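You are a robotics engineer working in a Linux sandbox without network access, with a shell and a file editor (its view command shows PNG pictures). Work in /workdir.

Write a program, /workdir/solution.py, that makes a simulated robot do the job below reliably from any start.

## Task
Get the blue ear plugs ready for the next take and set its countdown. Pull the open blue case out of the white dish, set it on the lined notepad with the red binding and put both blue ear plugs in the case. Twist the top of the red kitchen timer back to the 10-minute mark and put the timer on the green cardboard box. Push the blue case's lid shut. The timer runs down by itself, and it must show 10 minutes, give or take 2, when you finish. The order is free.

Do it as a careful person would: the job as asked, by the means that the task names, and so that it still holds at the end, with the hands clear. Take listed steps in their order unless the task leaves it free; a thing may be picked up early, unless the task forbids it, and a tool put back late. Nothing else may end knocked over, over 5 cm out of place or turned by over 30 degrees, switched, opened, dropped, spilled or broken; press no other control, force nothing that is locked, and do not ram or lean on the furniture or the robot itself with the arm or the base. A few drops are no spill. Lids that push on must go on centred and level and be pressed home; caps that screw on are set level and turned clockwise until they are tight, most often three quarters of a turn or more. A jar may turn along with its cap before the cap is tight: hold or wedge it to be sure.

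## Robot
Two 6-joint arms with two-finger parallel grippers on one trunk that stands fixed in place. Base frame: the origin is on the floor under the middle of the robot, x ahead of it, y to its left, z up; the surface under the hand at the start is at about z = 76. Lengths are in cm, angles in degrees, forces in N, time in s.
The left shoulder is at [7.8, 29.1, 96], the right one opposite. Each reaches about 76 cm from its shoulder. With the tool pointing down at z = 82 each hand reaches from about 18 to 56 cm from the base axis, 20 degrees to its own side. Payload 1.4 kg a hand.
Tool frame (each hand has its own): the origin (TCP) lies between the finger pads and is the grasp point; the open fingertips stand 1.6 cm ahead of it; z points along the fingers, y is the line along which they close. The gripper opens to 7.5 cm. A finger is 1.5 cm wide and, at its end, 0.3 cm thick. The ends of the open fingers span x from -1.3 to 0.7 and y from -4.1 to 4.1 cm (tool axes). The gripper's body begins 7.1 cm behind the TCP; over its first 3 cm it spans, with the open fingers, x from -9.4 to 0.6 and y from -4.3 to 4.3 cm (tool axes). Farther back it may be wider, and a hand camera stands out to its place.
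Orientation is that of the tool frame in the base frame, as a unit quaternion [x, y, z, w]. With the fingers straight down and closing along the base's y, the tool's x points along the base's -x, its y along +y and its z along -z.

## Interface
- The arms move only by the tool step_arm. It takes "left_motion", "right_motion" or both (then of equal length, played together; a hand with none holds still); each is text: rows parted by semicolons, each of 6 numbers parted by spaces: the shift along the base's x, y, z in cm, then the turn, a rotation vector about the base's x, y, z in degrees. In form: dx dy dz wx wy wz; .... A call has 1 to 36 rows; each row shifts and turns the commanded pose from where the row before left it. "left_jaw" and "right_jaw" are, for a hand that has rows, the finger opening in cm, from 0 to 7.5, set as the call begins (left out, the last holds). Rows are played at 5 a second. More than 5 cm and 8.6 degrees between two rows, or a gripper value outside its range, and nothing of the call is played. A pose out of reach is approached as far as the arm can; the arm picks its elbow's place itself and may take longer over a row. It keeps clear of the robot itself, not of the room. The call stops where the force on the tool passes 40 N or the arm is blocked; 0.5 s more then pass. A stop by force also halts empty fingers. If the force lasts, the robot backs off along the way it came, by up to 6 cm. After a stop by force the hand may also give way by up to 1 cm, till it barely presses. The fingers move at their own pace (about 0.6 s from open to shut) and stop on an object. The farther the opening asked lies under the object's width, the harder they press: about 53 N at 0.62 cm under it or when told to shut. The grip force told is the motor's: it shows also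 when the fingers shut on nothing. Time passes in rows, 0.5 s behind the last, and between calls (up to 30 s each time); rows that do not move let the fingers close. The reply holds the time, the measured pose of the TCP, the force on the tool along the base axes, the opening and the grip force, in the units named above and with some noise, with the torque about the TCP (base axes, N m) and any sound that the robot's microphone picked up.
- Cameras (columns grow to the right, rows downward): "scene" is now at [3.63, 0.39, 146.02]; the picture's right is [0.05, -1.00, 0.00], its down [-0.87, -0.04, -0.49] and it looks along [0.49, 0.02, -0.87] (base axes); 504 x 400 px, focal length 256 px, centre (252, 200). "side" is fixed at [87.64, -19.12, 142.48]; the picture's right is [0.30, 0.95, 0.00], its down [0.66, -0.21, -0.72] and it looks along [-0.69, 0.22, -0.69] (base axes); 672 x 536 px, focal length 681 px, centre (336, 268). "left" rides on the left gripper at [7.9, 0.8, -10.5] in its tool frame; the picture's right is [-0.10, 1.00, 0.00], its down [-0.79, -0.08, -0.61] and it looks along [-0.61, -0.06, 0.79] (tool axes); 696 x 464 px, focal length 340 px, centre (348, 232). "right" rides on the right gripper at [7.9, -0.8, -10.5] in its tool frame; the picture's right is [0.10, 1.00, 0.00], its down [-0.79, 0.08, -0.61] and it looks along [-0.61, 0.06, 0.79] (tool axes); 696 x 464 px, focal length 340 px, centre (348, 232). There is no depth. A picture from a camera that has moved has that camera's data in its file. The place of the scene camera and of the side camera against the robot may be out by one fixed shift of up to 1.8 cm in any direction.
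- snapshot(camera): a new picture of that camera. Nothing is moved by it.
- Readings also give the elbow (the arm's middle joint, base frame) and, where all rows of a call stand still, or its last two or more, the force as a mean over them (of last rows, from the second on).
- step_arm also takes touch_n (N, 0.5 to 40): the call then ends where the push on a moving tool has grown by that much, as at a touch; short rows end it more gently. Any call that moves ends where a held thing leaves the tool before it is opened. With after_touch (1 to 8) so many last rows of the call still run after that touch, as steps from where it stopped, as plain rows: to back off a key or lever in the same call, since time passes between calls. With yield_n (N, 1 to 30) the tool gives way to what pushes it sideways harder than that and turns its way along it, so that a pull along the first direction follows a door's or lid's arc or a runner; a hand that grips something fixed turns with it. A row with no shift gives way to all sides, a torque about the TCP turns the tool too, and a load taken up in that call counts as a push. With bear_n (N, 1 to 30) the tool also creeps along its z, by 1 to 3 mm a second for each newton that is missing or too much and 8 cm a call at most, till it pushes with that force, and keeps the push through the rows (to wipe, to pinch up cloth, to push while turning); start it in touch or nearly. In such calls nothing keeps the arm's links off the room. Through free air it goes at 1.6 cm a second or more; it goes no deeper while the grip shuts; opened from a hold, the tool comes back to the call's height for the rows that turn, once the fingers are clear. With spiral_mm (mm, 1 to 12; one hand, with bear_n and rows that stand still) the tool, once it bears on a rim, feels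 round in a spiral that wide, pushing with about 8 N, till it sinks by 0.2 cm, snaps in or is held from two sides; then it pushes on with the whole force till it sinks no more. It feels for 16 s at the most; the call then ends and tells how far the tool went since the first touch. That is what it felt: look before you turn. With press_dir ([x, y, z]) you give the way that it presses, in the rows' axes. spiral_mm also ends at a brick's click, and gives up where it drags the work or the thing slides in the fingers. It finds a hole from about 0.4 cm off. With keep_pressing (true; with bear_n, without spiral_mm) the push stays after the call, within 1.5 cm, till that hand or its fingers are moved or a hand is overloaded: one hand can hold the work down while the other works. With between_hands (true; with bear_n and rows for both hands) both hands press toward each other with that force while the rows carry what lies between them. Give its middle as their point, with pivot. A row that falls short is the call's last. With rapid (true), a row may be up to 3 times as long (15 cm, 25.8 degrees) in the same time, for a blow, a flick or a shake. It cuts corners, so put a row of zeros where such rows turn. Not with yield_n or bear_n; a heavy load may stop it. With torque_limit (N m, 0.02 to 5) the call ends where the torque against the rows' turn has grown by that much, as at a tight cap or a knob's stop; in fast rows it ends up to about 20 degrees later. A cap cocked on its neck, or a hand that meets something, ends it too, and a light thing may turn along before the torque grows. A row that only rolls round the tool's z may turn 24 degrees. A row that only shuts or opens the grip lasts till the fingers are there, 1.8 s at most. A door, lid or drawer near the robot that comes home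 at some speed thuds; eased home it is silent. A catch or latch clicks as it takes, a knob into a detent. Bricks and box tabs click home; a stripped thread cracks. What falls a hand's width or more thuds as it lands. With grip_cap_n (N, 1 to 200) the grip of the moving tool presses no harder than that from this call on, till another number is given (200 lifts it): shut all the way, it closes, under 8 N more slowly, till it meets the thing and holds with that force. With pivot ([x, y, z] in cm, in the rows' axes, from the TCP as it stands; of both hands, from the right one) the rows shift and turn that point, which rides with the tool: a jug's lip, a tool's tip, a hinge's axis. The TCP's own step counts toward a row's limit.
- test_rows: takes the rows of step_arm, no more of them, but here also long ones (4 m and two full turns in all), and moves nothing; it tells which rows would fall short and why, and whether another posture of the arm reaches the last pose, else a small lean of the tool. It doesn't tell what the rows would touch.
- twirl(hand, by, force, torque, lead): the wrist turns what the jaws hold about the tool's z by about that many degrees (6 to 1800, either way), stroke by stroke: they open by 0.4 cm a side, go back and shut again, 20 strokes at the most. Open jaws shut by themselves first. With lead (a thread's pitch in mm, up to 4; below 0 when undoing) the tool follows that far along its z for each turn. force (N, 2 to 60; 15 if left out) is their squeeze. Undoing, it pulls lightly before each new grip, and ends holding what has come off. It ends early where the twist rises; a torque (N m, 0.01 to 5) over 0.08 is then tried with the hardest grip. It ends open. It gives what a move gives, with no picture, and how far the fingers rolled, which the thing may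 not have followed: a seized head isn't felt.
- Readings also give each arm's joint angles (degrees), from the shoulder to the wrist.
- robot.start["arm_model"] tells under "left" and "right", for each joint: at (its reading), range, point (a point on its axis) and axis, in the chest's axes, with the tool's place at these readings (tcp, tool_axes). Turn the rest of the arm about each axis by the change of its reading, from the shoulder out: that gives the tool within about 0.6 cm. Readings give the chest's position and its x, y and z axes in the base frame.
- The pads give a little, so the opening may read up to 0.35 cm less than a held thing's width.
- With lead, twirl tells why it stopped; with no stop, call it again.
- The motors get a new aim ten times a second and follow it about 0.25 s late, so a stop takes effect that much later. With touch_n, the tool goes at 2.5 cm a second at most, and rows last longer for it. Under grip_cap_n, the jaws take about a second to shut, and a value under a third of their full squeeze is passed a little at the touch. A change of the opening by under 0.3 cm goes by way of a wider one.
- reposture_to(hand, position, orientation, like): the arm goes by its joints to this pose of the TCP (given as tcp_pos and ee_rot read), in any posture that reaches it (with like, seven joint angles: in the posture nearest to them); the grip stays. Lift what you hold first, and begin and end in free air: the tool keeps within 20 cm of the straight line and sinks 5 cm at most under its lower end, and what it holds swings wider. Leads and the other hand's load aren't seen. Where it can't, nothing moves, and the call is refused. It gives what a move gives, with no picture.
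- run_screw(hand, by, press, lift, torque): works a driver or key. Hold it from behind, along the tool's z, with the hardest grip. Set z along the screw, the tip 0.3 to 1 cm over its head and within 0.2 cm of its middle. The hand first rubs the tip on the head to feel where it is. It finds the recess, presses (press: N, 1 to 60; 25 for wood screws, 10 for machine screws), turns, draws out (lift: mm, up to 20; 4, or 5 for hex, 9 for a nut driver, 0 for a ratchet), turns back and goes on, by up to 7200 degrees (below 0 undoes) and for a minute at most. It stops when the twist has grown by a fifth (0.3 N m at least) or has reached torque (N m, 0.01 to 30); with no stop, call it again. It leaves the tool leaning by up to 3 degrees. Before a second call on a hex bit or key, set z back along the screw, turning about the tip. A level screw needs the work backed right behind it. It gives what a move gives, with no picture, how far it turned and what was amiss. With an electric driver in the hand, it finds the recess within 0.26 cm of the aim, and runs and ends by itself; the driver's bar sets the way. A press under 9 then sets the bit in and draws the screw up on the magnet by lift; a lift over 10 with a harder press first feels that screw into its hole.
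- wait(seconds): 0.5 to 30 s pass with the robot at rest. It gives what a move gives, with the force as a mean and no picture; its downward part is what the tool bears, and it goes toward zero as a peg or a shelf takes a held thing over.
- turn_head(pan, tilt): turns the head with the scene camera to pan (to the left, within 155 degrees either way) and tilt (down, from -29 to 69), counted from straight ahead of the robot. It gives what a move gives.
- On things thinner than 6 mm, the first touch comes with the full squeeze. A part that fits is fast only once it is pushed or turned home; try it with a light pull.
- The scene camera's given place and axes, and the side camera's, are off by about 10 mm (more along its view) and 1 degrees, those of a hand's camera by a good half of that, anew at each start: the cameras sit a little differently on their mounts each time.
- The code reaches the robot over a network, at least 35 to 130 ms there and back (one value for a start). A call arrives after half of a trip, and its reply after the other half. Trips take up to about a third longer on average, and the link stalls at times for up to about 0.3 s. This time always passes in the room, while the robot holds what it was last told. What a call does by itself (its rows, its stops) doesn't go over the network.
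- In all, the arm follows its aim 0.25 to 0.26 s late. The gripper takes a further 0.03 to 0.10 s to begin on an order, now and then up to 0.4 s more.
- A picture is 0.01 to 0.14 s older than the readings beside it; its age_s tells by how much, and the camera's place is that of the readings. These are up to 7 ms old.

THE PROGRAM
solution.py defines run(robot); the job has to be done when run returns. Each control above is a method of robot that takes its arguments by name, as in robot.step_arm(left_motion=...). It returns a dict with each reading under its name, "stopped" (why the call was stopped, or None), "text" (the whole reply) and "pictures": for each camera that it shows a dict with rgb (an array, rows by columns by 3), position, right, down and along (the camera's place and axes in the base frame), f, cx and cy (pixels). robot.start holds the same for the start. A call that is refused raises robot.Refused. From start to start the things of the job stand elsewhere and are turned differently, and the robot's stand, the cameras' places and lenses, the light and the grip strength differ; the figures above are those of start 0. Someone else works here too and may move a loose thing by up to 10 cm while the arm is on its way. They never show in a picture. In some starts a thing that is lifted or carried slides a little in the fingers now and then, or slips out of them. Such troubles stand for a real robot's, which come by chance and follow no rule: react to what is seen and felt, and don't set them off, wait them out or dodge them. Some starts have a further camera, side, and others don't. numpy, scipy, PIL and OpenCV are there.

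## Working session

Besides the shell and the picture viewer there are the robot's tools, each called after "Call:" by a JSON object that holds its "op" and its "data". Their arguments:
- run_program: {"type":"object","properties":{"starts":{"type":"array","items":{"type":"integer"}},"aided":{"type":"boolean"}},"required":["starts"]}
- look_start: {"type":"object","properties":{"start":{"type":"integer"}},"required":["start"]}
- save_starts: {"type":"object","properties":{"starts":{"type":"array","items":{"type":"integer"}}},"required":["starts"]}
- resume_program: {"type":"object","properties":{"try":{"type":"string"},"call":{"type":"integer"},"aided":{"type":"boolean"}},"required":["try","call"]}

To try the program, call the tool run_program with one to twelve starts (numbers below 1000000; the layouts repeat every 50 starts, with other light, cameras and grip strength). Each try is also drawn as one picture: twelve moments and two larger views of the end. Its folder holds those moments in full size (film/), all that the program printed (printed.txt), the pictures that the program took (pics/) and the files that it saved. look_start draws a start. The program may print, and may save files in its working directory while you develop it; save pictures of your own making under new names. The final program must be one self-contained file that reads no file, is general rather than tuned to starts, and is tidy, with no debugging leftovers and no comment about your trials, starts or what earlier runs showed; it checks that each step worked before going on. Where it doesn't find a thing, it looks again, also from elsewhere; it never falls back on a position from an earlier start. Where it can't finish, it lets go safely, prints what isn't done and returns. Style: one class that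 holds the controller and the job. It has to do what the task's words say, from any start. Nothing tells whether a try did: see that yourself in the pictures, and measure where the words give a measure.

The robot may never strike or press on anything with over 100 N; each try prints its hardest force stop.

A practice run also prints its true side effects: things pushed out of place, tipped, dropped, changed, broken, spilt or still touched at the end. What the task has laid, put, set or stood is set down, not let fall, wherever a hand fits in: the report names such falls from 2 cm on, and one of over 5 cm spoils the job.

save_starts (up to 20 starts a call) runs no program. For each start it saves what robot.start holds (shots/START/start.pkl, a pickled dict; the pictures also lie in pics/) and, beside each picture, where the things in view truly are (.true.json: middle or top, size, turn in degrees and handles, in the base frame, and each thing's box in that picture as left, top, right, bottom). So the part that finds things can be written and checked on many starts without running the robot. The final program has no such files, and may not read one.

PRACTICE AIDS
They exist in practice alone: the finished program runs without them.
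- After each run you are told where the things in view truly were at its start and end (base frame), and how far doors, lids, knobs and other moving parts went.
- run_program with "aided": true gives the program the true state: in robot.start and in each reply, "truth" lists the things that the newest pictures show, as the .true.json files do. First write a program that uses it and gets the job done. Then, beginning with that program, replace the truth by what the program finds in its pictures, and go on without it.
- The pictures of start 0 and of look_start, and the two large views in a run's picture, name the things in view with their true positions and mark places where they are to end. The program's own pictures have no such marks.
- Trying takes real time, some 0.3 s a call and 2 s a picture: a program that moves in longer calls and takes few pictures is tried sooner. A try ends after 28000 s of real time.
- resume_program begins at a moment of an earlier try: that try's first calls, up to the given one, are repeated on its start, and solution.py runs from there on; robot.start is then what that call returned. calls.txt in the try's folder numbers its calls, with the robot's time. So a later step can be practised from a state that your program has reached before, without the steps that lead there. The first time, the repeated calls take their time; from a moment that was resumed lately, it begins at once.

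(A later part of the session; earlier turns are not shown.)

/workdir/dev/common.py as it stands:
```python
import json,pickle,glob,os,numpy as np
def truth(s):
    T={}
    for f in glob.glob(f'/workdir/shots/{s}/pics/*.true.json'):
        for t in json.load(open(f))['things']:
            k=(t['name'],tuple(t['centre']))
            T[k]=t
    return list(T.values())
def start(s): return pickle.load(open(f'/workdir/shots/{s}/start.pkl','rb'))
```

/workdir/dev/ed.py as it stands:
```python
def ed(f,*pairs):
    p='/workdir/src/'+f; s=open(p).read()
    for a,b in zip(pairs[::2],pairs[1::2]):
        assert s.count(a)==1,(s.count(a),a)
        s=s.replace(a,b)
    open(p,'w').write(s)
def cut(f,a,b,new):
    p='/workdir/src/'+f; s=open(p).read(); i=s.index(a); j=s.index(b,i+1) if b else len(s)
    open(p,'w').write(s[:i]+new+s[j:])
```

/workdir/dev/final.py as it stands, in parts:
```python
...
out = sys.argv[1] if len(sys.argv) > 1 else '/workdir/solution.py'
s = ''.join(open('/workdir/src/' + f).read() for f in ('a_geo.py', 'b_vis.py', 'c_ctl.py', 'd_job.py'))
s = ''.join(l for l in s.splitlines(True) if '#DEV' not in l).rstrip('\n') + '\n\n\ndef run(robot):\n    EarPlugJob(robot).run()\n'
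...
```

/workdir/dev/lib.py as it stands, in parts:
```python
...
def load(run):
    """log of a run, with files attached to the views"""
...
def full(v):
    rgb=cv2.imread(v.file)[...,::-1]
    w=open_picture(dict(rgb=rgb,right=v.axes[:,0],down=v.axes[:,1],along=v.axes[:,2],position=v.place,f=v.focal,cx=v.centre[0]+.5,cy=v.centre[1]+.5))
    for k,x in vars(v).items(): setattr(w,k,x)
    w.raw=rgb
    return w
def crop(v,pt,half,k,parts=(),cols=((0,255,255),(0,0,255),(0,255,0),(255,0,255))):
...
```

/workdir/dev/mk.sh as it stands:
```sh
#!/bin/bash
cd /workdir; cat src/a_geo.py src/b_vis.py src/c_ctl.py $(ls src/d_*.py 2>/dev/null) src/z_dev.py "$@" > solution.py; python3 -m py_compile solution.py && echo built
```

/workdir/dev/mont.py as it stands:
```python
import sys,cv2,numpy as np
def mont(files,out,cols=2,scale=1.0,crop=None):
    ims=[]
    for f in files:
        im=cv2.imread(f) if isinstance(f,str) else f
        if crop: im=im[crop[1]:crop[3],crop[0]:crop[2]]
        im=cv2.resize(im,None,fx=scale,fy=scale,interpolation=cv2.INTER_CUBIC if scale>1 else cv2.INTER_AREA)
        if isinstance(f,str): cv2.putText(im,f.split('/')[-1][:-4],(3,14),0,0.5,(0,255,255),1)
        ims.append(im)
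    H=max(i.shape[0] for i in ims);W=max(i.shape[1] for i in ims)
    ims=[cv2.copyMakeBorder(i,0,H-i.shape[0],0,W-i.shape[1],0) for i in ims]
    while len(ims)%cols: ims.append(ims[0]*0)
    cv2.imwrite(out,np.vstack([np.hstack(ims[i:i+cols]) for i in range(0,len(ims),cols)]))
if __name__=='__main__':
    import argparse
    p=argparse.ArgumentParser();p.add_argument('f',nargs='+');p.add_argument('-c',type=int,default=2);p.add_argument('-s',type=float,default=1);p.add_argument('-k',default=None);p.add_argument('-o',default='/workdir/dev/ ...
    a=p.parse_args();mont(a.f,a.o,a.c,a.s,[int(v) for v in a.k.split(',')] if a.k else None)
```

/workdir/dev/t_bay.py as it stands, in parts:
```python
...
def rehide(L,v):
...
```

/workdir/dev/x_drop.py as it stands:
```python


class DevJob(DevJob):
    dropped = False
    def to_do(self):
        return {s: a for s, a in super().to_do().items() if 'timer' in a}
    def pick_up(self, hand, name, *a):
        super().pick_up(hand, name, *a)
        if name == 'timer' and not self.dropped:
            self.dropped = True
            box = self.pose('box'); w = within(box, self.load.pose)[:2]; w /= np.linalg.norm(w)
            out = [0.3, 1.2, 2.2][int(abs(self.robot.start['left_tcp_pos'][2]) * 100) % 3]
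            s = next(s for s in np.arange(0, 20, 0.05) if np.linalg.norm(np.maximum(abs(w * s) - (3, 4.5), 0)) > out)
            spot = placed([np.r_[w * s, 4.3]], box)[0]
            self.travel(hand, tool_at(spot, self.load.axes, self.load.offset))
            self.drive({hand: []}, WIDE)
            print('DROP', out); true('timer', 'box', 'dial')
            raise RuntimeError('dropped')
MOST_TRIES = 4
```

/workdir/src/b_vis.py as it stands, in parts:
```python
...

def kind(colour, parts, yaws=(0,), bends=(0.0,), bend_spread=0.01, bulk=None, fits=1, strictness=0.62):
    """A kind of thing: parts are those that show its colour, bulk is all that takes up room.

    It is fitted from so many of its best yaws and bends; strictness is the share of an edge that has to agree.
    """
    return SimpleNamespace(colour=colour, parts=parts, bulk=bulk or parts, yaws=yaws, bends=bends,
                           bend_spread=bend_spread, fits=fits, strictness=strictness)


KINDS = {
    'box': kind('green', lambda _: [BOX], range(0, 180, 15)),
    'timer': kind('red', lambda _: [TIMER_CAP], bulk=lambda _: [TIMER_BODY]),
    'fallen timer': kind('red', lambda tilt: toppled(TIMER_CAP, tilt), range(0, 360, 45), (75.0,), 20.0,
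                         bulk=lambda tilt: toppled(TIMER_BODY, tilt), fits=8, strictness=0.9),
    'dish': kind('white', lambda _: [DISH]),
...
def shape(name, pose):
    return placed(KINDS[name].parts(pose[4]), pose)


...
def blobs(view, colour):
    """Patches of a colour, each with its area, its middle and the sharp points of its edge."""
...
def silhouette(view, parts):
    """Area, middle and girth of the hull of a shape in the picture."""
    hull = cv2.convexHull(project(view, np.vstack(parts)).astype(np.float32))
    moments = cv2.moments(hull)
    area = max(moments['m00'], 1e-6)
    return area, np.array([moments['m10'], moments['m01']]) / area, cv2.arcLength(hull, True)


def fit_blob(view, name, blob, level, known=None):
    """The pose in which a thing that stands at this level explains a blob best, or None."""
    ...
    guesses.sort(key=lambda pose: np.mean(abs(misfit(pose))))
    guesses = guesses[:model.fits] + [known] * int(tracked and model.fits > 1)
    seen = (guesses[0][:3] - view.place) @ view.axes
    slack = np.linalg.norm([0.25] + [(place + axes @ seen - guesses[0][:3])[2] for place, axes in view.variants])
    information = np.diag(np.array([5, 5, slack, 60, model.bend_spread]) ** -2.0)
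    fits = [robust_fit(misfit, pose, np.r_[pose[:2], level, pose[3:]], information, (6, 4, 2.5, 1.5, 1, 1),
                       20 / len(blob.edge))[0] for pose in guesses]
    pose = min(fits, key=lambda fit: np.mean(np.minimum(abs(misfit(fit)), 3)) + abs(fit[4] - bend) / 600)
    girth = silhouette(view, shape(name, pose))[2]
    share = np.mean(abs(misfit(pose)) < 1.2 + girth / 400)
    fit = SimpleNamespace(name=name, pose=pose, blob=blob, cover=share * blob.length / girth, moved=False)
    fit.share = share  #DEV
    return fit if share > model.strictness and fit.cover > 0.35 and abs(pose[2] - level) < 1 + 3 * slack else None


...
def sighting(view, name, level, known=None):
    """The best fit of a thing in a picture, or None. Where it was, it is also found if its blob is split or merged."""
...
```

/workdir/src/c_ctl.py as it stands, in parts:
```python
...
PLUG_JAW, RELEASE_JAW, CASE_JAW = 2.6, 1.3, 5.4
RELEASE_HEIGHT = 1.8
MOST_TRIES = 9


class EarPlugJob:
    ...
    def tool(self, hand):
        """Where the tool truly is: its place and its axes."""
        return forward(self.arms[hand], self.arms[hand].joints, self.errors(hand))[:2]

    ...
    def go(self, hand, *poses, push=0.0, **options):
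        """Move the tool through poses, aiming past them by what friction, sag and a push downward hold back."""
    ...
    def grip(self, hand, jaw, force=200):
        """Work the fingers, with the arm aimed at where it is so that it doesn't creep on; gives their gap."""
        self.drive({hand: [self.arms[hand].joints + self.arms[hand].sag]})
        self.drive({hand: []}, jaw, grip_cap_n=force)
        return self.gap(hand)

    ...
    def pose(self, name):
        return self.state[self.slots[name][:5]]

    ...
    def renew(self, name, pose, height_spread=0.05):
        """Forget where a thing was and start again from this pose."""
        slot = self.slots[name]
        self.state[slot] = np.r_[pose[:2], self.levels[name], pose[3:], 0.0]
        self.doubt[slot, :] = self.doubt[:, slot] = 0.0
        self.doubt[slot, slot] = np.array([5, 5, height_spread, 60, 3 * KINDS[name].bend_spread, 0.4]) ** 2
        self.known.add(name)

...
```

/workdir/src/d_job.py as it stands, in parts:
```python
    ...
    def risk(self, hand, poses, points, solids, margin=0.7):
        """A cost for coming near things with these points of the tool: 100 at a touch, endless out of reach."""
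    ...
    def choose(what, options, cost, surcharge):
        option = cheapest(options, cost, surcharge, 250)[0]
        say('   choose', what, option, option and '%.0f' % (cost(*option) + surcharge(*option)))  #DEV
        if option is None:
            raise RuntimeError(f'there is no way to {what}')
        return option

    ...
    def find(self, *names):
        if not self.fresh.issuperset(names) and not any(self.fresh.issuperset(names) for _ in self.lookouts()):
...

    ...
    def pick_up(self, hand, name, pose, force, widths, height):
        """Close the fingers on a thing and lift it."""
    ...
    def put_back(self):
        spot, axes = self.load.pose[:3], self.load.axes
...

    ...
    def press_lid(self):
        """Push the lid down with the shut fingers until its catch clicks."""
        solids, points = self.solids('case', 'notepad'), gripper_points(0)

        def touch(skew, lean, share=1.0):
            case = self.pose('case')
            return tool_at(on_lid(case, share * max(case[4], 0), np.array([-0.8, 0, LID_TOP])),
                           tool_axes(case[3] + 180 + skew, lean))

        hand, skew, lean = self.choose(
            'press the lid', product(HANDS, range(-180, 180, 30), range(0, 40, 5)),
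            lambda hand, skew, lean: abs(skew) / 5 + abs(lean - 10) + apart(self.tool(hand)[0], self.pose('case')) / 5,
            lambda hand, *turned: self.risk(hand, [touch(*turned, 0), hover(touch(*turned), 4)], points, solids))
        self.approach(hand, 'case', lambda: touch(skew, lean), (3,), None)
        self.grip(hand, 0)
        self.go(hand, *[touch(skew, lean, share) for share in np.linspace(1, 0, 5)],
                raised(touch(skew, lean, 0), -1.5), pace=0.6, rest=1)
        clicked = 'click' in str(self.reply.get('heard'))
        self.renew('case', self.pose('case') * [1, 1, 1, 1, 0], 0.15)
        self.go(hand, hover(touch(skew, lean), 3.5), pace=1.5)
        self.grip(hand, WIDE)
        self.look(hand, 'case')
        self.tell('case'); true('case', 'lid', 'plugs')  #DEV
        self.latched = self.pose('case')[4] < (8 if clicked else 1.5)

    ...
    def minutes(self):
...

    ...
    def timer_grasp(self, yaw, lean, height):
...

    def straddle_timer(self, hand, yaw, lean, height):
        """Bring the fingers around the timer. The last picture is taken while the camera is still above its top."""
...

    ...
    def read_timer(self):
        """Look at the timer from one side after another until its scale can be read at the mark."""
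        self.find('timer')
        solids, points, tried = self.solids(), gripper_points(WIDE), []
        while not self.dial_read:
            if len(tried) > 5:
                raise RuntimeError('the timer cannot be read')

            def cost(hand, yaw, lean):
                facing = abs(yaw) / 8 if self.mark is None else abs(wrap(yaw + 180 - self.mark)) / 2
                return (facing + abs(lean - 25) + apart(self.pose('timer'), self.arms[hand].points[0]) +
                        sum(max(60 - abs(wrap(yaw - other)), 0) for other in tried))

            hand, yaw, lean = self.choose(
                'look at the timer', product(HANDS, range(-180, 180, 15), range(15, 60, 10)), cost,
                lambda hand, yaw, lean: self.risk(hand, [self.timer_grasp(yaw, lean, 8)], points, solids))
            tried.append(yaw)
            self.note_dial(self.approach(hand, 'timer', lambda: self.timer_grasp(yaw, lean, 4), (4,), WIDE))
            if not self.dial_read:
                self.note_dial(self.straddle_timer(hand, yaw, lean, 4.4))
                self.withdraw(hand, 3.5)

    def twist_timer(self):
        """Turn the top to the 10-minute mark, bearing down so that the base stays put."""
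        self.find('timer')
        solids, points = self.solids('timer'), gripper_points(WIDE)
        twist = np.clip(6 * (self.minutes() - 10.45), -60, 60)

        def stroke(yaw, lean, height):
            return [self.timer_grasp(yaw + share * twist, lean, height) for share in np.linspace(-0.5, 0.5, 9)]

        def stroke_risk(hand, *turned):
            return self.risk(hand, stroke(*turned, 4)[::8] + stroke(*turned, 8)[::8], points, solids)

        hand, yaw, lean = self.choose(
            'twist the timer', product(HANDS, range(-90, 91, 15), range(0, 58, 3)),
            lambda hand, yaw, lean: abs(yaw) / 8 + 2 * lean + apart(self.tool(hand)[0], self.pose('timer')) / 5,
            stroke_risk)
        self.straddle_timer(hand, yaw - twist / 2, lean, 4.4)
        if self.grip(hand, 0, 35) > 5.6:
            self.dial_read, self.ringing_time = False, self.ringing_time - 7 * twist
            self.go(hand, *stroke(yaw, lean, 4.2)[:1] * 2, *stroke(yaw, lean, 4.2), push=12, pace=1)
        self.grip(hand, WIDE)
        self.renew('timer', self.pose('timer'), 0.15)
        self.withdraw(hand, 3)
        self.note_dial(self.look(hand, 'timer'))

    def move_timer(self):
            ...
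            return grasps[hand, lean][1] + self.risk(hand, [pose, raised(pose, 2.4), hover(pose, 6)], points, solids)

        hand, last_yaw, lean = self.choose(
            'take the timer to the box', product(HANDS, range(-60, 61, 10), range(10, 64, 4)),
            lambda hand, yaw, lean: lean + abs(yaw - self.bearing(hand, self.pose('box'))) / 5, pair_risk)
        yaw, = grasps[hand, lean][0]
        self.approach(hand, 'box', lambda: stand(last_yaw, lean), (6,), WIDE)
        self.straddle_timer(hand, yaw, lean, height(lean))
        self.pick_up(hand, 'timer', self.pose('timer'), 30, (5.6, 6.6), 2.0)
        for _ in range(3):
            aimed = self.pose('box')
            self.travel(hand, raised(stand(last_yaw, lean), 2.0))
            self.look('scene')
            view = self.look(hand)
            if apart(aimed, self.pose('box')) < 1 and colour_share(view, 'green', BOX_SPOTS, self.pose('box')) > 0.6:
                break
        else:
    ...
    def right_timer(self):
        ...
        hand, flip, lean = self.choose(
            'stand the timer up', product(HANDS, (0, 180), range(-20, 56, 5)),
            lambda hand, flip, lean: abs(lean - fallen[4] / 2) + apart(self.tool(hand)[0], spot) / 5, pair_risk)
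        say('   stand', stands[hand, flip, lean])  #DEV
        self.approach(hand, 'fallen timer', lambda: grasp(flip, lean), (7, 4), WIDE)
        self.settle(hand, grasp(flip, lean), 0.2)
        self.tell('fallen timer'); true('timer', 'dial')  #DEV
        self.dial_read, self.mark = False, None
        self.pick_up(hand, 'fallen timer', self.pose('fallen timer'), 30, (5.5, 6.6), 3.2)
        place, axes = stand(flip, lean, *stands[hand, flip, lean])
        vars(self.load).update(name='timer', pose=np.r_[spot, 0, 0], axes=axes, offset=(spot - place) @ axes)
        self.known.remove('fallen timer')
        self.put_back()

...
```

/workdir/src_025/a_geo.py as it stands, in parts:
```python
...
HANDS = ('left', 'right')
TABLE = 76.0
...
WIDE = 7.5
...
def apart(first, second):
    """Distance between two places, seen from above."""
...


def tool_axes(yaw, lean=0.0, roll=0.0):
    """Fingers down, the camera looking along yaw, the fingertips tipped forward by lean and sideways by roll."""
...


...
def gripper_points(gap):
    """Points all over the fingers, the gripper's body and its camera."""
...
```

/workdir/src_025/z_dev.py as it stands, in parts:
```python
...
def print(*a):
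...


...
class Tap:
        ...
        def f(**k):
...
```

Call:
{"op": "run_program", "data": {"starts": [250,255,256,258,261], "aided": true}}

```text
start 250: the program ran to its end; ended at 287 s after 200 calls; force stops 0; side effects: none; picture: runs/027_start250/film.png
truly, at the start (base frame, cm): ear plug case middle [55.0, 9.0, 77.6], turned -90.0 degrees; test log pad middle [39.7, 21.2, 76.3], turned 83.0 degrees; two-flange ear plug middle [29.5, 0.4, 76.6], turned 156.0 degrees; two-flange ear plug middle [23.7, -9.5, 76.6], turned 108.0 degrees; dial middle [41.0, -15.0, 80.8], turned to 104.2 degrees (shut 0.0, open 355.0); kitchen timer middle [41.0, -15.0, 77.7], turned -90.0 degrees; large ear plug box middle [44.6, -25.0, 77.3], turned -10.0 degrees; ear plug case lid middle [51.7, 9.0, 80.1], turned to 120.0 degrees (shut 0.0, open 170.0); drying dish middle [55.0, 9.0, 77.2], turned -90.0 degrees; table tripod middle [55.1, -42.8, 94.2], turned -90.0 degrees; pocket camera middle [55.0, -45.1, 109.4], turned -112.0 degrees; camera swivel arm middle [55.6, -43.5, 114.3], turned to -0.0 degrees (shut -90.0, open 90.0); camera head middle [55.3, -44.6, 114.6], turned to -0.0 degrees (shut -45.0, open 45.0); mobile phone middle [50.3, -50.5, 108.4], turned -112.0 degrees; camera cable middle [66.4, -38.1, 89.2]
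truly, at the end (base frame, cm): ear plug case middle [55.0, 9.0, 77.6], turned -90.0 degrees; test log pad middle [39.7, 21.2, 76.3], turned 83.0 degrees; two-flange ear plug middle [29.5, 0.4, 76.6], turned 156.0 degrees; two-flange ear plug middle [23.7, -9.5, 76.6], turned 108.0 degrees; dial middle [45.1, -26.1, 83.4], turned to 57.8 degrees (shut 0.0, open 355.0); kitchen timer middle [45.1, -26.1, 80.3], turned 123.0 degrees; large ear plug box middle [45.1, -25.9, 77.3], turned -12.0 degrees; ear plug case lid middle [51.7, 9.0, 80.1], turned to 120.0 degrees (shut 0.0, open 170.0); mobile phone middle [50.3, -50.5, 108.4], turned -112.0 degrees; table tripod middle [55.1, -42.8, 94.2], turned -90.0 degrees; pocket camera middle [55.0, -45.1, 109.4], turned -112.0 degrees; camera head middle [55.3, -44.6, 114.6], turned to -0.0 degrees (shut -45.0, open 45.0); camera swivel arm middle [55.6, -43.5, 114.3], turned to -0.0 degrees (shut -90.0, open 90.0); demonstration ear block middle [51.5, 63.4, 78.1], turned -90.0 degrees; camera cable middle [66.4, -38.1, 89.2]
truly, parts that move: dial turns from 0 (shut) to 355 (open) degrees: 104.2 at the start, 52.5 to 104.2 on the way, 57.8 at the end; ear plug case lid turns from 0 (shut) to 170 (open) degrees: 120 at the start, 120 to 120 on the way, 120 at the end; camera swivel arm turns from -90 (shut) to 90 (open) degrees: -0 at the start, -0 to -0 on the way, -0 at the end; camera head turns from -45 (shut) to 45 (open) degrees: -0 at the start, -0 to -0 on the way, -0 at the end; right mouse button slides from 0 (shut) to 1 (open) mm: -0 at the start, -0 to -0 on the way, -0 at the end; left mouse button slides from 0 (shut) to 1 (open) mm: -0 at the start, -0 to -0 on the way, -0 at the end; delete key slides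 from 0 (shut) to 1 (open) mm: -0 at the start, -0 to -0 on the way, -0 at the end; mouse wheel turns from 0 (shut) to 360 (open) degrees: -0 at the start, -0 to -0 on the way, -0 at the end
DROP 1.2
Setback: dropped
Not done: the timer is not set

start 255: the program ran to its end; ended at 140 s after 111 calls; force stops 0; side effects: none; picture: runs/027_start255/film.png
truly, at the start (base frame, cm): ear plug case middle [55.0, 9.0, 77.6], turned -90.0 degrees; test log pad middle [39.8, 12.7, 76.3], turned 92.0 degrees; two-flange ear plug middle [23.8, 15.9, 76.6], turned 104.0 degrees; two-flange ear plug middle [39.1, -7.6, 76.6], turned 105.0 degrees; dial middle [41.0, -15.0, 80.8], turned to 104.2 degrees (shut 0.0, open 355.0); kitchen timer middle [41.0, -15.0, 77.7], turned -90.0 degrees; large ear plug box middle [55.1, -25.0, 77.3], turned -32.0 degrees; ear plug case lid middle [51.7, 9.0, 80.1], turned to 120.0 degrees (shut 0.0, open 170.0); drying dish middle [55.0, 9.0, 77.2], turned -90.0 degrees; table tripod middle [55.1, -42.8, 94.2], turned -90.0 degrees; pocket camera middle [55.0, -45.1, 109.4], turned -112.0 degrees; camera head middle [55.3, -44.6, 114.6], turned to -0.0 degrees (shut -45.0, open 45.0); mobile phone middle [50.3, -50.5, 108.4], turned -112.0 degrees; camera cable middle [66.4, -38.1, 89.2]; right mouse button middle [69.8, -25.4, 78.5], slid to -0.0 (shut 0.0, open 0.1)
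truly, at the end (base frame, cm): ear plug case middle [55.0, 9.0, 77.6], turned -90.0 degrees; test log pad middle [39.8, 12.7, 76.3], turned 92.0 degrees; two-flange ear plug middle [23.8, 15.9, 76.6], turned 104.0 degrees; two-flange ear plug middle [39.1, -7.6, 76.6], turned 105.0 degrees; dial middle [56.2, -26.0, 83.4], turned to 56.8 degrees (shut 0.0, open 355.0); kitchen timer middle [56.2, -26.0, 80.3], turned -133.0 degrees; large ear plug box middle [56.6, -25.9, 77.3], turned -25.0 degrees; ear plug case lid middle [51.7, 9.0, 80.1], turned to 120.0 degrees (shut 0.0, open 170.0); mobile phone middle [50.3, -50.5, 108.4], turned -112.0 degrees; table tripod middle [55.1, -42.8, 94.2], turned -90.0 degrees; pocket camera middle [55.0, -45.1, 109.4], turned -112.0 degrees; camera head middle [55.3, -44.6, 114.6], turned to -0.0 degrees (shut -45.0, open 45.0); camera swivel arm middle [55.6, -43.5, 114.3], turned to -0.0 degrees (shut -90.0, open 90.0); demonstration ear block middle [51.5, 63.4, 78.1], turned -90.0 degrees; camera cable middle [66.4, -38.1, 89.2]
truly, parts that move: dial turns from 0 (shut) to 355 (open) degrees: 104.2 at the start, 56.8 to 104.2 on the way, 56.8 at the end; ear plug case lid turns from 0 (shut) to 170 (open) degrees: 120 at the start, 120 to 120 on the way, 120 at the end; camera head turns from -45 (shut) to 45 (open) degrees: -0 at the start, -0 to -0 on the way, -0 at the end; right mouse button slides from 0 (shut) to 1 (open) mm: -0 at the start, -0 to -0 on the way, -0 at the end; mouse wheel turns from 0 (shut) to 360 (open) degrees: -0 at the start, -0 to -0 on the way, -0 at the end; camera swivel arm turns from -90 (shut) to 90 (open) degrees: -0 at the start, -0 to -0 on the way, -0 at the end; left mouse button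 slides from 0 (shut) to 1 (open) mm: -0 at the start, -0 to -0 on the way, -0 at the end; delete key slides from 0 (shut) to 1 (open) mm: -0 at the start, -0 to -0 on the way, -0 at the end
Setback: the timer is no longer where it was
DROP 2.2
Setback: dropped
Done; the timer shows 9.6 minutes.

start 256: the program ran to its end; ended at 173 s after 124 calls; force stops 0; side effects: none; picture: runs/027_start256/film.png
truly, at the start (base frame, cm): ear plug case middle [55.0, 9.0, 77.6], turned -90.0 degrees; test log pad middle [35.3, 17.5, 76.3], turned 85.0 degrees; two-flange ear plug middle [32.4, -3.1, 76.6], turned -94.0 degrees; two-flange ear plug middle [26.5, -7.3, 76.6], turned 30.0 degrees; dial middle [41.0, -15.0, 80.8], turned to 104.2 degrees (shut 0.0, open 355.0); kitchen timer middle [41.0, -15.0, 77.7], turned -90.0 degrees; large ear plug box middle [58.9, -7.3, 77.3], turned -32.0 degrees; ear plug case lid middle [51.7, 9.0, 80.1], turned to 120.0 degrees (shut 0.0, open 170.0); drying dish middle [55.0, 9.0, 77.2], turned -90.0 degrees; table tripod middle [55.1, -42.8, 94.2], turned -90.0 degrees; pocket camera middle [55.0, -45.1, 109.4], turned -112.0 degrees; camera swivel arm middle [55.6, -43.5, 114.3], turned to -0.0 degrees (shut -90.0, open 90.0); mobile phone middle [50.3, -50.5, 108.4], turned -112.0 degrees; camera head middle [55.3, -44.6, 114.6], turned to -0.0 degrees (shut -45.0, open 45.0); camera cable middle [66.4, -38.1, 89.2]
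truly, at the end (base frame, cm): ear plug case middle [55.0, 9.0, 77.6], turned -90.0 degrees; test log pad middle [35.3, 17.5, 76.3], turned 85.0 degrees; two-flange ear plug middle [32.4, -3.1, 76.6], turned -94.0 degrees; two-flange ear plug middle [26.5, -7.3, 76.6], turned 30.0 degrees; dial middle [59.3, -7.5, 83.4], turned to 55.4 degrees (shut 0.0, open 355.0); kitchen timer middle [59.3, -7.5, 80.3], turned -141.0 degrees; large ear plug box middle [59.2, -7.2, 77.3], turned -31.0 degrees; ear plug case lid middle [51.7, 9.0, 80.1], turned to 120.0 degrees (shut 0.0, open 170.0); mobile phone middle [50.3, -50.5, 108.4], turned -112.0 degrees; table tripod middle [55.1, -42.8, 94.2], turned -90.0 degrees; pocket camera middle [55.0, -45.1, 109.4], turned -112.0 degrees; camera head middle [55.3, -44.6, 114.6], turned to -0.0 degrees (shut -45.0, open 45.0); camera swivel arm middle [55.6, -43.5, 114.3], turned to -0.0 degrees (shut -90.0, open 90.0); demonstration ear block middle [51.5, 63.4, 78.1], turned -90.0 degrees; camera cable middle [66.4, -38.1, 89.2]
truly, parts that move: dial turns from 0 (shut) to 355 (open) degrees: 104.2 at the start, 54.3 to 104.2 on the way, 55.4 at the end; ear plug case lid turns from 0 (shut) to 170 (open) degrees: 120 at the start, 120 to 120 on the way, 120 at the end; camera swivel arm turns from -90 (shut) to 90 (open) degrees: -0 at the start, -0 to -0 on the way, -0 at the end; camera head turns from -45 (shut) to 45 (open) degrees: -0 at the start, -0 to -0 on the way, -0 at the end; right mouse button slides from 0 (shut) to 1 (open) mm: -0 at the start, -0 to -0 on the way, -0 at the end; mouse wheel turns from 0 (shut) to 360 (open) degrees: -0 at the start, -0 to -0 on the way, -0 at the end; left mouse button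 slides from 0 (shut) to 1 (open) mm: -0 at the start, -0 to -0 on the way, -0 at the end; delete key slides from 0 (shut) to 1 (open) mm: -0 at the start, -0 to -0 on the way, -0 at the end
DROP 0.3
Setback: dropped
Setback: the timer is no longer where it was
Done; the timer shows 9.2 minutes.

start 258: the program ran to its end; ended at 340 s after 256 calls; force stops 0; side effects: none; picture: runs/027_start258/film.png
truly, at the start (base frame, cm): ear plug case middle [50.0, 9.0, 77.6], turned -90.0 degrees; test log pad middle [34.4, 9.6, 76.3], turned 165.0 degrees; two-flange ear plug middle [23.8, 12.5, 76.6], turned -159.0 degrees; two-flange ear plug middle [20.7, -11.5, 76.6], turned -138.0 degrees; dial middle [36.0, -15.0, 80.8], turned to 104.2 degrees (shut 0.0, open 355.0); kitchen timer middle [36.0, -15.0, 77.7], turned -90.0 degrees; large ear plug box middle [53.8, -14.1, 77.3], turned 151.0 degrees; ear plug case lid middle [46.7, 9.0, 80.1], turned to 120.0 degrees (shut 0.0, open 170.0); drying dish middle [50.0, 9.0, 77.2], turned -90.0 degrees; table tripod middle [50.1, -42.7, 94.2], turned -90.0 degrees; pocket camera middle [50.0, -45.1, 109.4], turned -112.0 degrees; camera record button middle [51.7, -45.0, 107.6], slid to -0.0 (shut 0.0, open 0.1); right mouse button middle [64.8, -25.4, 78.5], slid to -0.0 (shut 0.0, open 0.1); camera swivel arm middle [50.6, -43.5, 114.3], turned to -0.0 degrees (shut -90.0, open 90.0); camera cable middle [61.4, -38.1, 89.2]; camera power button middle [51.2, -46.3, 107.6], slid to -0.0 (shut 0.0, open 0.1)
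truly, at the end (base frame, cm): ear plug case middle [50.0, 9.0, 77.6], turned -90.0 degrees; test log pad middle [34.4, 9.6, 76.3], turned 165.0 degrees; two-flange ear plug middle [23.8, 12.5, 76.6], turned -159.0 degrees; two-flange ear plug middle [20.7, -11.5, 76.6], turned -138.0 degrees; dial middle [54.6, -15.0, 83.4], turned to 33.3 degrees (shut 0.0, open 355.0); kitchen timer middle [54.6, -15.0, 80.3], turned 139.0 degrees; large ear plug box middle [54.9, -14.7, 77.3], turned 156.0 degrees; ear plug case lid middle [46.7, 9.0, 80.1], turned to 120.0 degrees (shut 0.0, open 170.0); mobile phone middle [45.3, -50.4, 108.4], turned -112.0 degrees; table tripod middle [50.1, -42.7, 94.2], turned -90.0 degrees; pocket camera middle [50.0, -45.1, 109.4], turned -112.0 degrees; camera power button middle [51.2, -46.3, 107.6], slid to -0.0 (shut 0.0, open 0.1); camera record button middle [51.7, -45.0, 107.6], slid to -0.0 (shut 0.0, open 0.1); small camera plug middle [52.7, -46.2, 105.9], turned -112.0 degrees; camera head middle [50.3, -44.5, 114.6], turned to -0.0 degrees (shut -45.0, open 45.0); camera swivel arm middle [50.6, -43.5, 114.3], turned to -0.0 degrees (shut -90.0, open 90.0)
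truly, parts that move: dial turns from 0 (shut) to 355 (open) degrees: 104.2 at the start, 33.3 to 104.2 on the way, 33.3 at the end; ear plug case lid turns from 0 (shut) to 170 (open) degrees: 120 at the start, 120 to 120 on the way, 120 at the end; camera record button slides from 0 (shut) to 1 (open) mm: -0 at the start, -0 to -0 on the way, -0 at the end; right mouse button slides from 0 (shut) to 1 (open) mm: -0 at the start, -0 to -0 on the way, -0 at the end; camera swivel arm turns from -90 (shut) to 90 (open) degrees: -0 at the start, -0 to -0 on the way, -0 at the end; camera power button slides from 0 (shut) to 1 (open) mm: -0 at the start, -0 to -0 on the way, -0 at the end; camera head turns from -45 (shut) to 45 (open) degrees: -0 at the start, -0 to -0 on the way, -0 at the end; mouse wheel turns from 0 (shut) to 360 (open) degrees: -0 at the start, -0 to -0 on the way, -0 at the end
DROP 0.3
Setback: dropped
Setback: the fallen timer is not to be seen where it was
Setback: the timer cannot be read
Setback: the timer cannot be read
Setback: the timer cannot be read
Not done: the timer is not seen to stand; the timer is not set

start 261: the program ran to its end; ended at 172 s after 121 calls; force stops 0; side effects: none; picture: runs/027_start261/film.png
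truly, at the start (base frame, cm): ear plug case middle [60.0, 4.0, 77.6], turned -90.0 degrees; test log pad middle [47.0, 6.1, 76.3], turned 171.0 degrees; two-flange ear plug middle [26.7, 1.1, 76.5], turned 44.0 degrees; two-flange ear plug middle [43.9, -6.9, 76.6], turned 114.0 degrees; dial middle [46.0, -20.0, 80.8], turned to 104.1 degrees (shut 0.0, open 355.0); kitchen timer middle [46.0, -20.0, 77.7], turned -90.0 degrees; large ear plug box middle [59.7, -17.3, 77.3], turned 178.0 degrees; ear plug case lid middle [56.7, 4.0, 80.1], turned to 120.0 degrees (shut 0.0, open 170.0); demonstration ear block middle [56.5, 58.4, 78.1], turned -90.0 degrees; drying dish middle [60.0, 4.0, 77.2], turned -90.0 degrees
truly, at the end (base frame, cm): ear plug case middle [60.0, 4.0, 77.6], turned -90.0 degrees; test log pad middle [47.0, 6.1, 76.3], turned 171.0 degrees; two-flange ear plug middle [26.7, 1.1, 76.5], turned 44.0 degrees; two-flange ear plug middle [43.9, -6.9, 76.6], turned 114.0 degrees; dial middle [59.9, -17.7, 83.4], turned to 56.8 degrees (shut 0.0, open 355.0); kitchen timer middle [59.9, -17.7, 80.3], turned -157.0 degrees; large ear plug box middle [60.0, -17.4, 77.3], turned 178.0 degrees; ear plug case lid middle [56.7, 4.0, 80.1], turned to 120.0 degrees (shut 0.0, open 170.0); mobile phone middle [55.3, -55.5, 108.4], turned -112.0 degrees; table tripod middle [60.1, -47.8, 94.2], turned -90.0 degrees; pocket camera middle [60.0, -50.1, 109.4], turned -112.0 degrees; camera head middle [60.3, -49.6, 114.6], turned to -0.0 degrees (shut -45.0, open 45.0); camera swivel arm middle [60.6, -48.5, 114.3], turned to -0.0 degrees (shut -90.0, open 90.0); demonstration ear block middle [56.5, 58.4, 78.1], turned -90.0 degrees
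truly, parts that move: dial turns from 0 (shut) to 355 (open) degrees: 104.1 at the start, 52.8 to 104.1 on the way, 56.8 at the end; ear plug case lid turns from 0 (shut) to 170 (open) degrees: 120 at the start, 120 to 120 on the way, 120 at the end; camera head turns from -45 (shut) to 45 (open) degrees: -0 at the start, -0 to -0 on the way, -0 at the end; camera swivel arm turns from -90 (shut) to 90 (open) degrees: -0 at the start, -0 to -0 on the way, -0 at the end; right mouse button slides from 0 (shut) to 1 (open) mm: -0 at the start, -0 to -0 on the way, -0 at the end; left mouse button slides from 0 (shut) to 1 (open) mm: -0 at the start, -0 to -0 on the way, -0 at the end; delete key slides from 0 (shut) to 1 (open) mm: -0 at the start, -0 to -0 on the way, -0 at the end; enter key slides from 0 (shut) to 1 (open) mm: -0 at the start, -0 to -0 on the way, -0 at the end
Setback: the timer is no longer where it was
DROP 1.2
Setback: dropped
Done; the timer shows 9.4 minutes.
```

```bash
cd /workdir; for s in 250 256 258 261; do echo == $s; awk '/DROP/{f=1} f' runs/027_start$s/out.txt | grep -E "STEP|PRINT|way |stand |choose (look at|twist)|dial \{|TRUE timer" | sed "s/np.float64//g; s/array//g; s/  */ /g; s/'tens.*//; s/'q': (\(0...\)[0-9]*)/q \1/; s/\(\.[0-9][0-9]\)[0-9]*/\1/g; s/| dial \[[^]]*\]//" | cut -c1-110 | head -$([ $s = 258 ] && echo 32 || echo 26); done
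```

```text
== 250
PRINT DROP 1.2
 TRUE timer [37.4, -18.9, 79.1] -119.0 90 | box [45.1, -25.9, 77.3] -12.0 0  62.1
PRINT Setback: dropped
STEP check_timer
 way fallen timer [ 35.98 -18.66 76.07 331.13 89.43] 1.0 0.87
 TRUE timer [37.2, -19.2, 79.1] -119.0 90  61.2
 choose stand the timer up ('right', 0, 45) 26
 stand (-100, 7)
 TRUE timer [37.2, -19.2, 79.1] -119.0 90  60.0
STEP check_timer
 way timer [ 33.77 -17.2 75.99 0.79 0. ] 1.0 0.89
 TRUE timer [33.9, -17.2, 77.7] 125.0 0  58.5
STEP read_timer
 choose look at the timer ('right', 0, 25) 31
 dial {'mark': None, 'past': None}
 TRUE timer [33.9, -17.2, 77.7] 125.0 0  58.2
 dial {'mark': None, 'past': None}
 TRUE timer [33.9, -17.2, 77.7] 125.0 0  57.6
 choose look at the timer ('right', -60, 25) 38
 dial {'mark': None, 'past': None}
 TRUE timer [33.9, -17.2, 77.7] 125.0 0  57.2
 dial {'mark': None, 'past': None}
 TRUE timer [33.9, -17.2, 77.7] 125.0 0  56.8
 choose look at the timer ('right', 60, 25) 38
 dial {'mark': None, 'past': None}
 TRUE timer [33.9, -17.2, 77.7] 125.0 0  56.2
== 256
PRINT DROP 0.3
 TRUE timer [47.8, -10.2, 79.1] -80.0 90 | box [59.2, -7.2, 77.3] -31.0 0  59.8
PRINT Setback: dropped
STEP check_timer
 way fallen timer [ 46.17 -10.78 76.06 10.49 89.57] 0.96 0.88
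 TRUE timer [47.8, -10.2, 79.1] -80.0 90  58.7
 choose stand the timer up ('right', 0, 45) 26
 stand (-60, 7)
 TRUE timer [47.8, -10.2, 79.1] -80.0 90  57.5
STEP check_timer
 way timer [ 43.87 -11.34 75.92 1.49 0. ] 1.0 0.89
 TRUE timer [44.2, -11.0, 77.7] -149.0 0  56.5
STEP read_timer
 choose look at the timer ('right', 0, 25) 42
 dial {'mark': None, 'past': None}
 TRUE timer [44.2, -11.0, 77.7] -149.0 0  56.3
 dial {'mark': None, 'past': None}
 TRUE timer [44.2, -11.0, 77.7] -149.0 0  55.6
 choose look at the timer ('right', -60, 25) 50
 dial {'mark': (123.0), 'past': (9.25), q 0.71, 
 TRUE timer [44.2, -11.0, 77.7] -149.0 0  55.2
STEP twist_timer
 choose twist the timer ('right', 0, 0) 0
 dial {'mark': None, 'past': None}
 TRUE timer [44.2, -11.0, 77.7] -149.0 0  60.6
STEP read_timer
== 258
PRINT DROP 0.3
 TRUE timer [43.9, -16.6, 79.1] -112.0 90 | box [54.9, -14.7, 77.3] 156.0 0  62.0
PRINT Setback: dropped
STEP check_timer
 way fallen timer [ 41.79 -17.12 76. 337.51 89.71] 1.0 0.86
 TRUE timer [43.3, -18.0, 79.1] -112.0 90  61.0
 choose stand the timer up ('right', 0, 45) 20
 stand (-60, 7)
PRINT Setback: the fallen timer is not to be seen where it was
STEP check_timer
 way fallen timer [ 41.91 -17.14 76.03 337.38 89.79] 1.0 0.86
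 TRUE timer [43.3, -18.0, 79.1] -112.0 90  59.2
 choose stand the timer up ('right', 0, 45) 20
 stand (-60, 7)
 TRUE timer [43.3, -18.0, 79.1] -112.0 90  58.1
STEP check_timer
 way timer [ 39.84 -16.36 75.85 0.32 0. ] 1.0 0.90
 TRUE timer [39.9, -16.7, 77.7] 129.0 0  56.9
STEP read_timer
 choose look at the timer ('right', 0, 25) 36
 dial {'mark': None, 'past': None}
 TRUE timer [39.9, -16.7, 77.7] 129.0 0  56.6
 dial {'mark': None, 'past': None}
 TRUE timer [39.9, -16.7, 77.7] 129.0 0  56.2
 choose look at the timer ('right', -60, 25) 44
 dial {'mark': None, 'past': None}
 TRUE timer [39.9, -16.7, 77.7] 129.0 0  55.8
 dial {'mark': None, 'past': None}
 TRUE timer [39.9, -16.7, 77.7] 129.0 0  55.3
 choose look at the timer ('right', 60, 25) 44
 dial {'mark': None, 'past': None}
 TRUE timer [39.9, -16.7, 77.7] 129.0 0  54.6
== 261
PRINT DROP 1.2
 TRUE timer [50.5, -14.9, 79.1] -90.0 90 | box [59.9, -17.4, 77.3] 178.0 0  58.7
PRINT Setback: dropped
STEP check_timer
 way fallen timer [ 49.18 -14.69 76.01 -0.16 88.96] 1.0 0.89
 TRUE timer [50.5, -14.9, 79.1] -90.0 90  57.6
 choose stand the timer up ('right', 0, 45) 28
 stand (-80, 7)
 TRUE timer [50.5, -14.9, 79.1] -90.0 90  56.4
STEP check_timer
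 way timer [ 47.15 -16.33 75.89 0.15 0. ] 1.0 0.89
 TRUE timer [47.1, -16.5, 77.7] -157.0 0  54.8
STEP read_timer
 choose look at the timer ('right', 0, 25) 43
 dial {'mark': None, 'past': None}
 TRUE timer [47.1, -16.5, 77.7] -157.0 0  54.6
 dial {'mark': None, 'past': None}
 TRUE timer [47.1, -16.5, 77.7] -157.0 0  54.1
 choose look at the timer ('right', -60, 25) 51
 dial {'mark': (112.5), 'past': (9.0), q 0.62, 
 TRUE timer [47.1, -16.5, 77.7] -157.0 0  53.7
STEP twist_timer
 choose twist the timer ('right', 0, 0) 0
 dial {'mark': None, 'past': None}
 TRUE timer [47.1, -16.5, 77.7] -158.0 0  60.5
STEP read_timer
```

```bash
cd /workdir; cat > /tmp/e8.py <<'EOF'
import sys; sys.path.insert(0,'/workdir/dev')
from ed import *
ed('d_job.py',
"""            if len(tried) > 5:
""","""            if len(tried) > 1 and (self.mark is None or abs(self.mark - 180) > 70):
                return self.turn_timer()
            if len(tried) > 5:
""")
cut('d_job.py','    def twist_timer(self):','        self.grip(hand, WIDE)\n        self.renew(\'timer\'','''    def plan_twist(self, twist, height):
        """The hand, and its first yaw and its lean, for turning the timer by this much."""
        solids, points = self.solids('timer'), gripper_points(WIDE)

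        def ends(yaw, lean):
            return [self.timer_grasp(yaw + side * twist, lean, height + up) for up in (0, 4) for side in (-0.5, 0.5)]

        hand, yaw, lean = self.choose(
            'twist the timer', product(HANDS, range(-90, 91, 15), range(0, 58, 3)),
            lambda hand, yaw, lean: abs(yaw) / 8 + 2 * lean + apart(self.tool(hand)[0], self.pose('timer')) / 5,
            lambda hand, *turned: self.risk(hand, ends(*turned), points, solids))
        return hand, yaw - twist / 2, lean

    def turn_timer(self):
        """Turn the whole timer so that its mark comes round toward the robot."""
        twist = -120 if self.mark is None else np.clip(180 - self.mark, -120, 120)
        hand, yaw, lean = self.plan_twist(twist, 2.4)
        self.straddle_timer(hand, yaw, lean, 2.4)
        self.pick_up(hand, 'timer', self.pose('timer'), 30, TIMER_WIDTHS, 2.0)
        self.mark = None
        self.load.axes = tool_axes(yaw + twist, lean)
        self.put_back()

    def twist_timer(self):
        """Turn the top to the 10-minute mark, bearing down so that the base stays put."""
        self.find('timer')
        twist = np.clip(6 * (self.minutes() - 10.45), -60, 60)
        hand, yaw, lean = self.plan_twist(twist, 4)
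        self.straddle_timer(hand, yaw, lean, 4.4)
        if self.grip(hand, 0, 35) > TIMER_WIDTHS[0]:
            self.dial_read, self.ringing_time = False, self.ringing_time - 7 * twist
            stroke = [self.timer_grasp(yaw + share * twist, lean, 4.2) for share in np.r_[0, 0, np.linspace(0, 1, 9)]]
            self.go(hand, *stroke, push=12, pace=1)
''')
ed('d_job.py',"30, (5.6, 6.6), 2.0)","30, TIMER_WIDTHS, 2.0)","30, (5.5, 6.6), 3.2)","30, TIMER_WIDTHS, 3.2)")
ed('c_ctl.py',"RELEASE_HEIGHT = 1.8\n","RELEASE_HEIGHT = 1.8\nTIMER_WIDTHS = (5.6, 6.6)\n")
EOF
python3 /tmp/e8.py; sed -i 's/out = \[0.3, 1.2, 2.2\]/out = [0.3, 1.2, -1]/; s/^            spot = placed/            s = s if out > 0 else 1.8 + self.robot.start["right_tcp_pos"][2] % 1\n            spot = placed/' dev/x_drop.py; sed -i 's/MOST_TRIES = 4/MOST_TRIES = 6/' dev/x_drop.py; dev/mk.sh dev/x_drop.py; grep -B8 "PRINT Setback: the fallen" runs/027_start258/out.txt | cut -c1-120; cd dev; python3 dl.py 27; cat > v1.py <<'EOF'
from lib import *
from t_bay import rehide
L=load('027_start258'); ims=[]
for v in [v for v in L['views'] if 'fallen timer' in v.est and v.camera=='right'][:4]:
    v=rehide(L,full(v)); KINDS['fallen timer'].strictness=0.5; f=sighting(v,'fallen timer',TABLE,v.est['fallen timer']); print(v.n,f and (f.pose,f.share,f.cover))
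    P=shape('fallen timer',v.est['fallen timer']); ims.append(crop(v,P[0].mean(0),140,1,[P]))
mont(ims,'m.png',4,1)
EOF
python3 v1.py
```

```text
built
   choose stand the timer up ('right', 0, 45) 20
   stand (-60, 7)
   choose get there (0, 0) 0
#43 t=60.5 r [ 38.17 -15.59  86.59] y-22 l45 e [-0.15  0.01 -0.3 ] F [3.3, 1.9, -1.0] gap 7.51 0.1  
   #44 look right box(2) fal(0) plugs [] 0.3s
#45 t=62.3 r [ 39.29 -16.3   83.61] y-23 l45 e [-0.03  0.09  0.4 ] F [-0.4, 0.3, 2.0] gap 7.51 0.1  
      settle [-0.18 -0.14 -0.01]
   #46 look right box(6) plugs [] 0.2s
PRINT Setback: the fallen timer is not to be seen where it was
027_start250 [(21, -39.0, []), (105, 7.8, []), (138, 5.6, []), (170, 6.0, [])]
027_start255 [(54, -35.6, []), (79, 1.8, ['right_jaw'])]
027_start256 [(21, -39.8, []), (82, 7.0, [])]
027_start258 [(21, -39.4, []), (37, 1.5, ['right_jaw'])]
027_start261 [(21, -39.3, []), (89, 8.4, [])]
44 (array([ 41.79, -17.14,  76.07, -23.06,  89.68]), np.float64(0.9307692307692308), np.float64(0.8483958141383751))
46 (array([ 41.81, -17.26,  76.09, -23.32,  90.07]), np.float64(0.8928571428571429), np.float64(0.829498036966193))
51 (array([ 41.91, -17.14,  76.03, 337.38,  89.8 ]), np.float64(1.0), np.float64(0.8641646116978471))
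53 (array([ 41.89, -17.16,  76.04, -22.98,  89.62]), np.float64(0.9230769230769231), np.float64(0.7404615461046408))
```

View /workdir/dev/m.png

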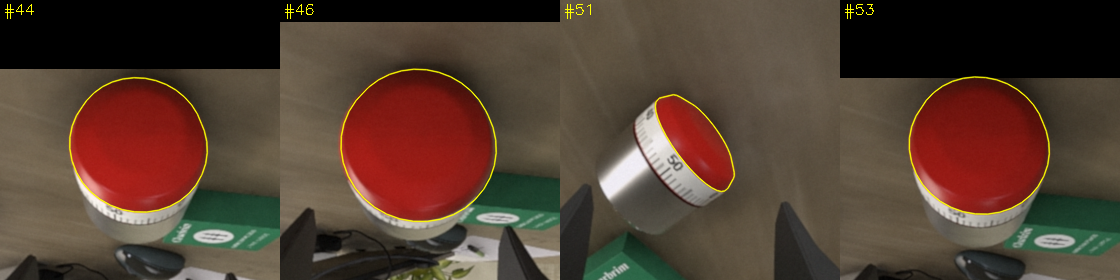

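```bash
cd /workdir/dev; cat > t_fp.py <<'EOF'
from lib import *
from t_bay import rehide
from multiprocessing import Pool
KINDS['fallen timer'].strictness=0.62
def one(d):
    L=load(d); o=[]
    for v in L['views'][::2]:
        if v.load: continue
        v=rehide(L,full(v)); c=np.array(v.truth['dial']['centre'])
        for b in blobs(v,'red'):
            f=fit_blob(v,'fallen timer',b,TABLE)
            if f and apart(shape(f.name,f.pose)[0].mean(0),c)>7:
                a,_,g=silhouette(v,shape(f.name,f.pose)); o.append((f.share,f.cover,a/g**2,f.pose[4],v.camera=='scene'))
    return o
if __name__=='__main__':
    r=np.array(sum(Pool(2).map(one,sorted(glob.glob('/workdir/runs/025*'))),[])); print(len(r))
    np.set_printoptions(precision=3)
    print(r[np.argsort(-r[:,0])[:6]]); print(r[np.argsort(-r[:,2])[:10]])
EOF
time python3 t_fp.py
```

```text
36
[[  0.947   0.947   0.039  82.227   1.   ]
 [  0.932   0.717   0.032 105.49    0.   ]
 [  0.921   0.916   0.039  81.901   1.   ]
 [  0.886   0.458   0.036 106.863   0.   ]
 [  0.883   0.708   0.035 110.338   0.   ]
 [  0.872   0.687   0.034 105.402   0.   ]]
[[  0.651   0.449   0.045 115.352   0.   ]
 [  0.812   0.554   0.041 106.049   0.   ]
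 [  0.833   0.983   0.041  83.654   1.   ]
 [  0.773   0.961   0.04   82.362   1.   ]
 [  0.756   0.963   0.039  82.583   1.   ]
 [  0.921   0.916   0.039  81.901   1.   ]
 [  0.947   0.947   0.039  82.227   1.   ]
 [  0.72    0.96    0.039  66.666   1.   ]
 [  0.717   0.972   0.039  69.559   1.   ]
 [  0.712   0.967   0.038  64.973   1.   ]]
real	0m13.300s
user	0m22.650s
sys	0m1.250s
```

```bash
cd /workdir; cat > /tmp/e9.py <<'EOF'
import sys; sys.path.insert(0,'/workdir/dev')
from ed import *
ed('b_vis.py',"fits=1, strictness=0.62)","fits=1, roundness=0.0)",
"    It is fitted from so many of its best yaws and bends; strictness is the share of an edge that has to agree.",
"    It is fitted from so many of its best yaws and bends, and accepted only with an outline at least that round.",
"strictness=strictness","roundness=roundness","strictness=0.9","roundness=0.65",
"    girth = silhouette(view, shape(name, pose))[2]\n","    area, _, girth = silhouette(view, shape(name, pose))\n",
"    return fit if share > model.strictness and fit.cover > 0.35 and abs(pose[2] - level) < 1 + 3 * slack else None",
"""    likely = abs(pose[2] - level) < 1 + 3 * slack and 4 * np.pi * area > model.roundness * girth ** 2
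    return fit if likely and share > 0.62 and fit.cover > 0.35 else None""")
EOF
python3 /tmp/e9.py; dev/mk.sh dev/x_drop.py; python3 dev/final.py /tmp/final.py
```

```text
built
unused ['_', '__init__']
undefined []
unused attrs [] []
long [] lines 1546
```

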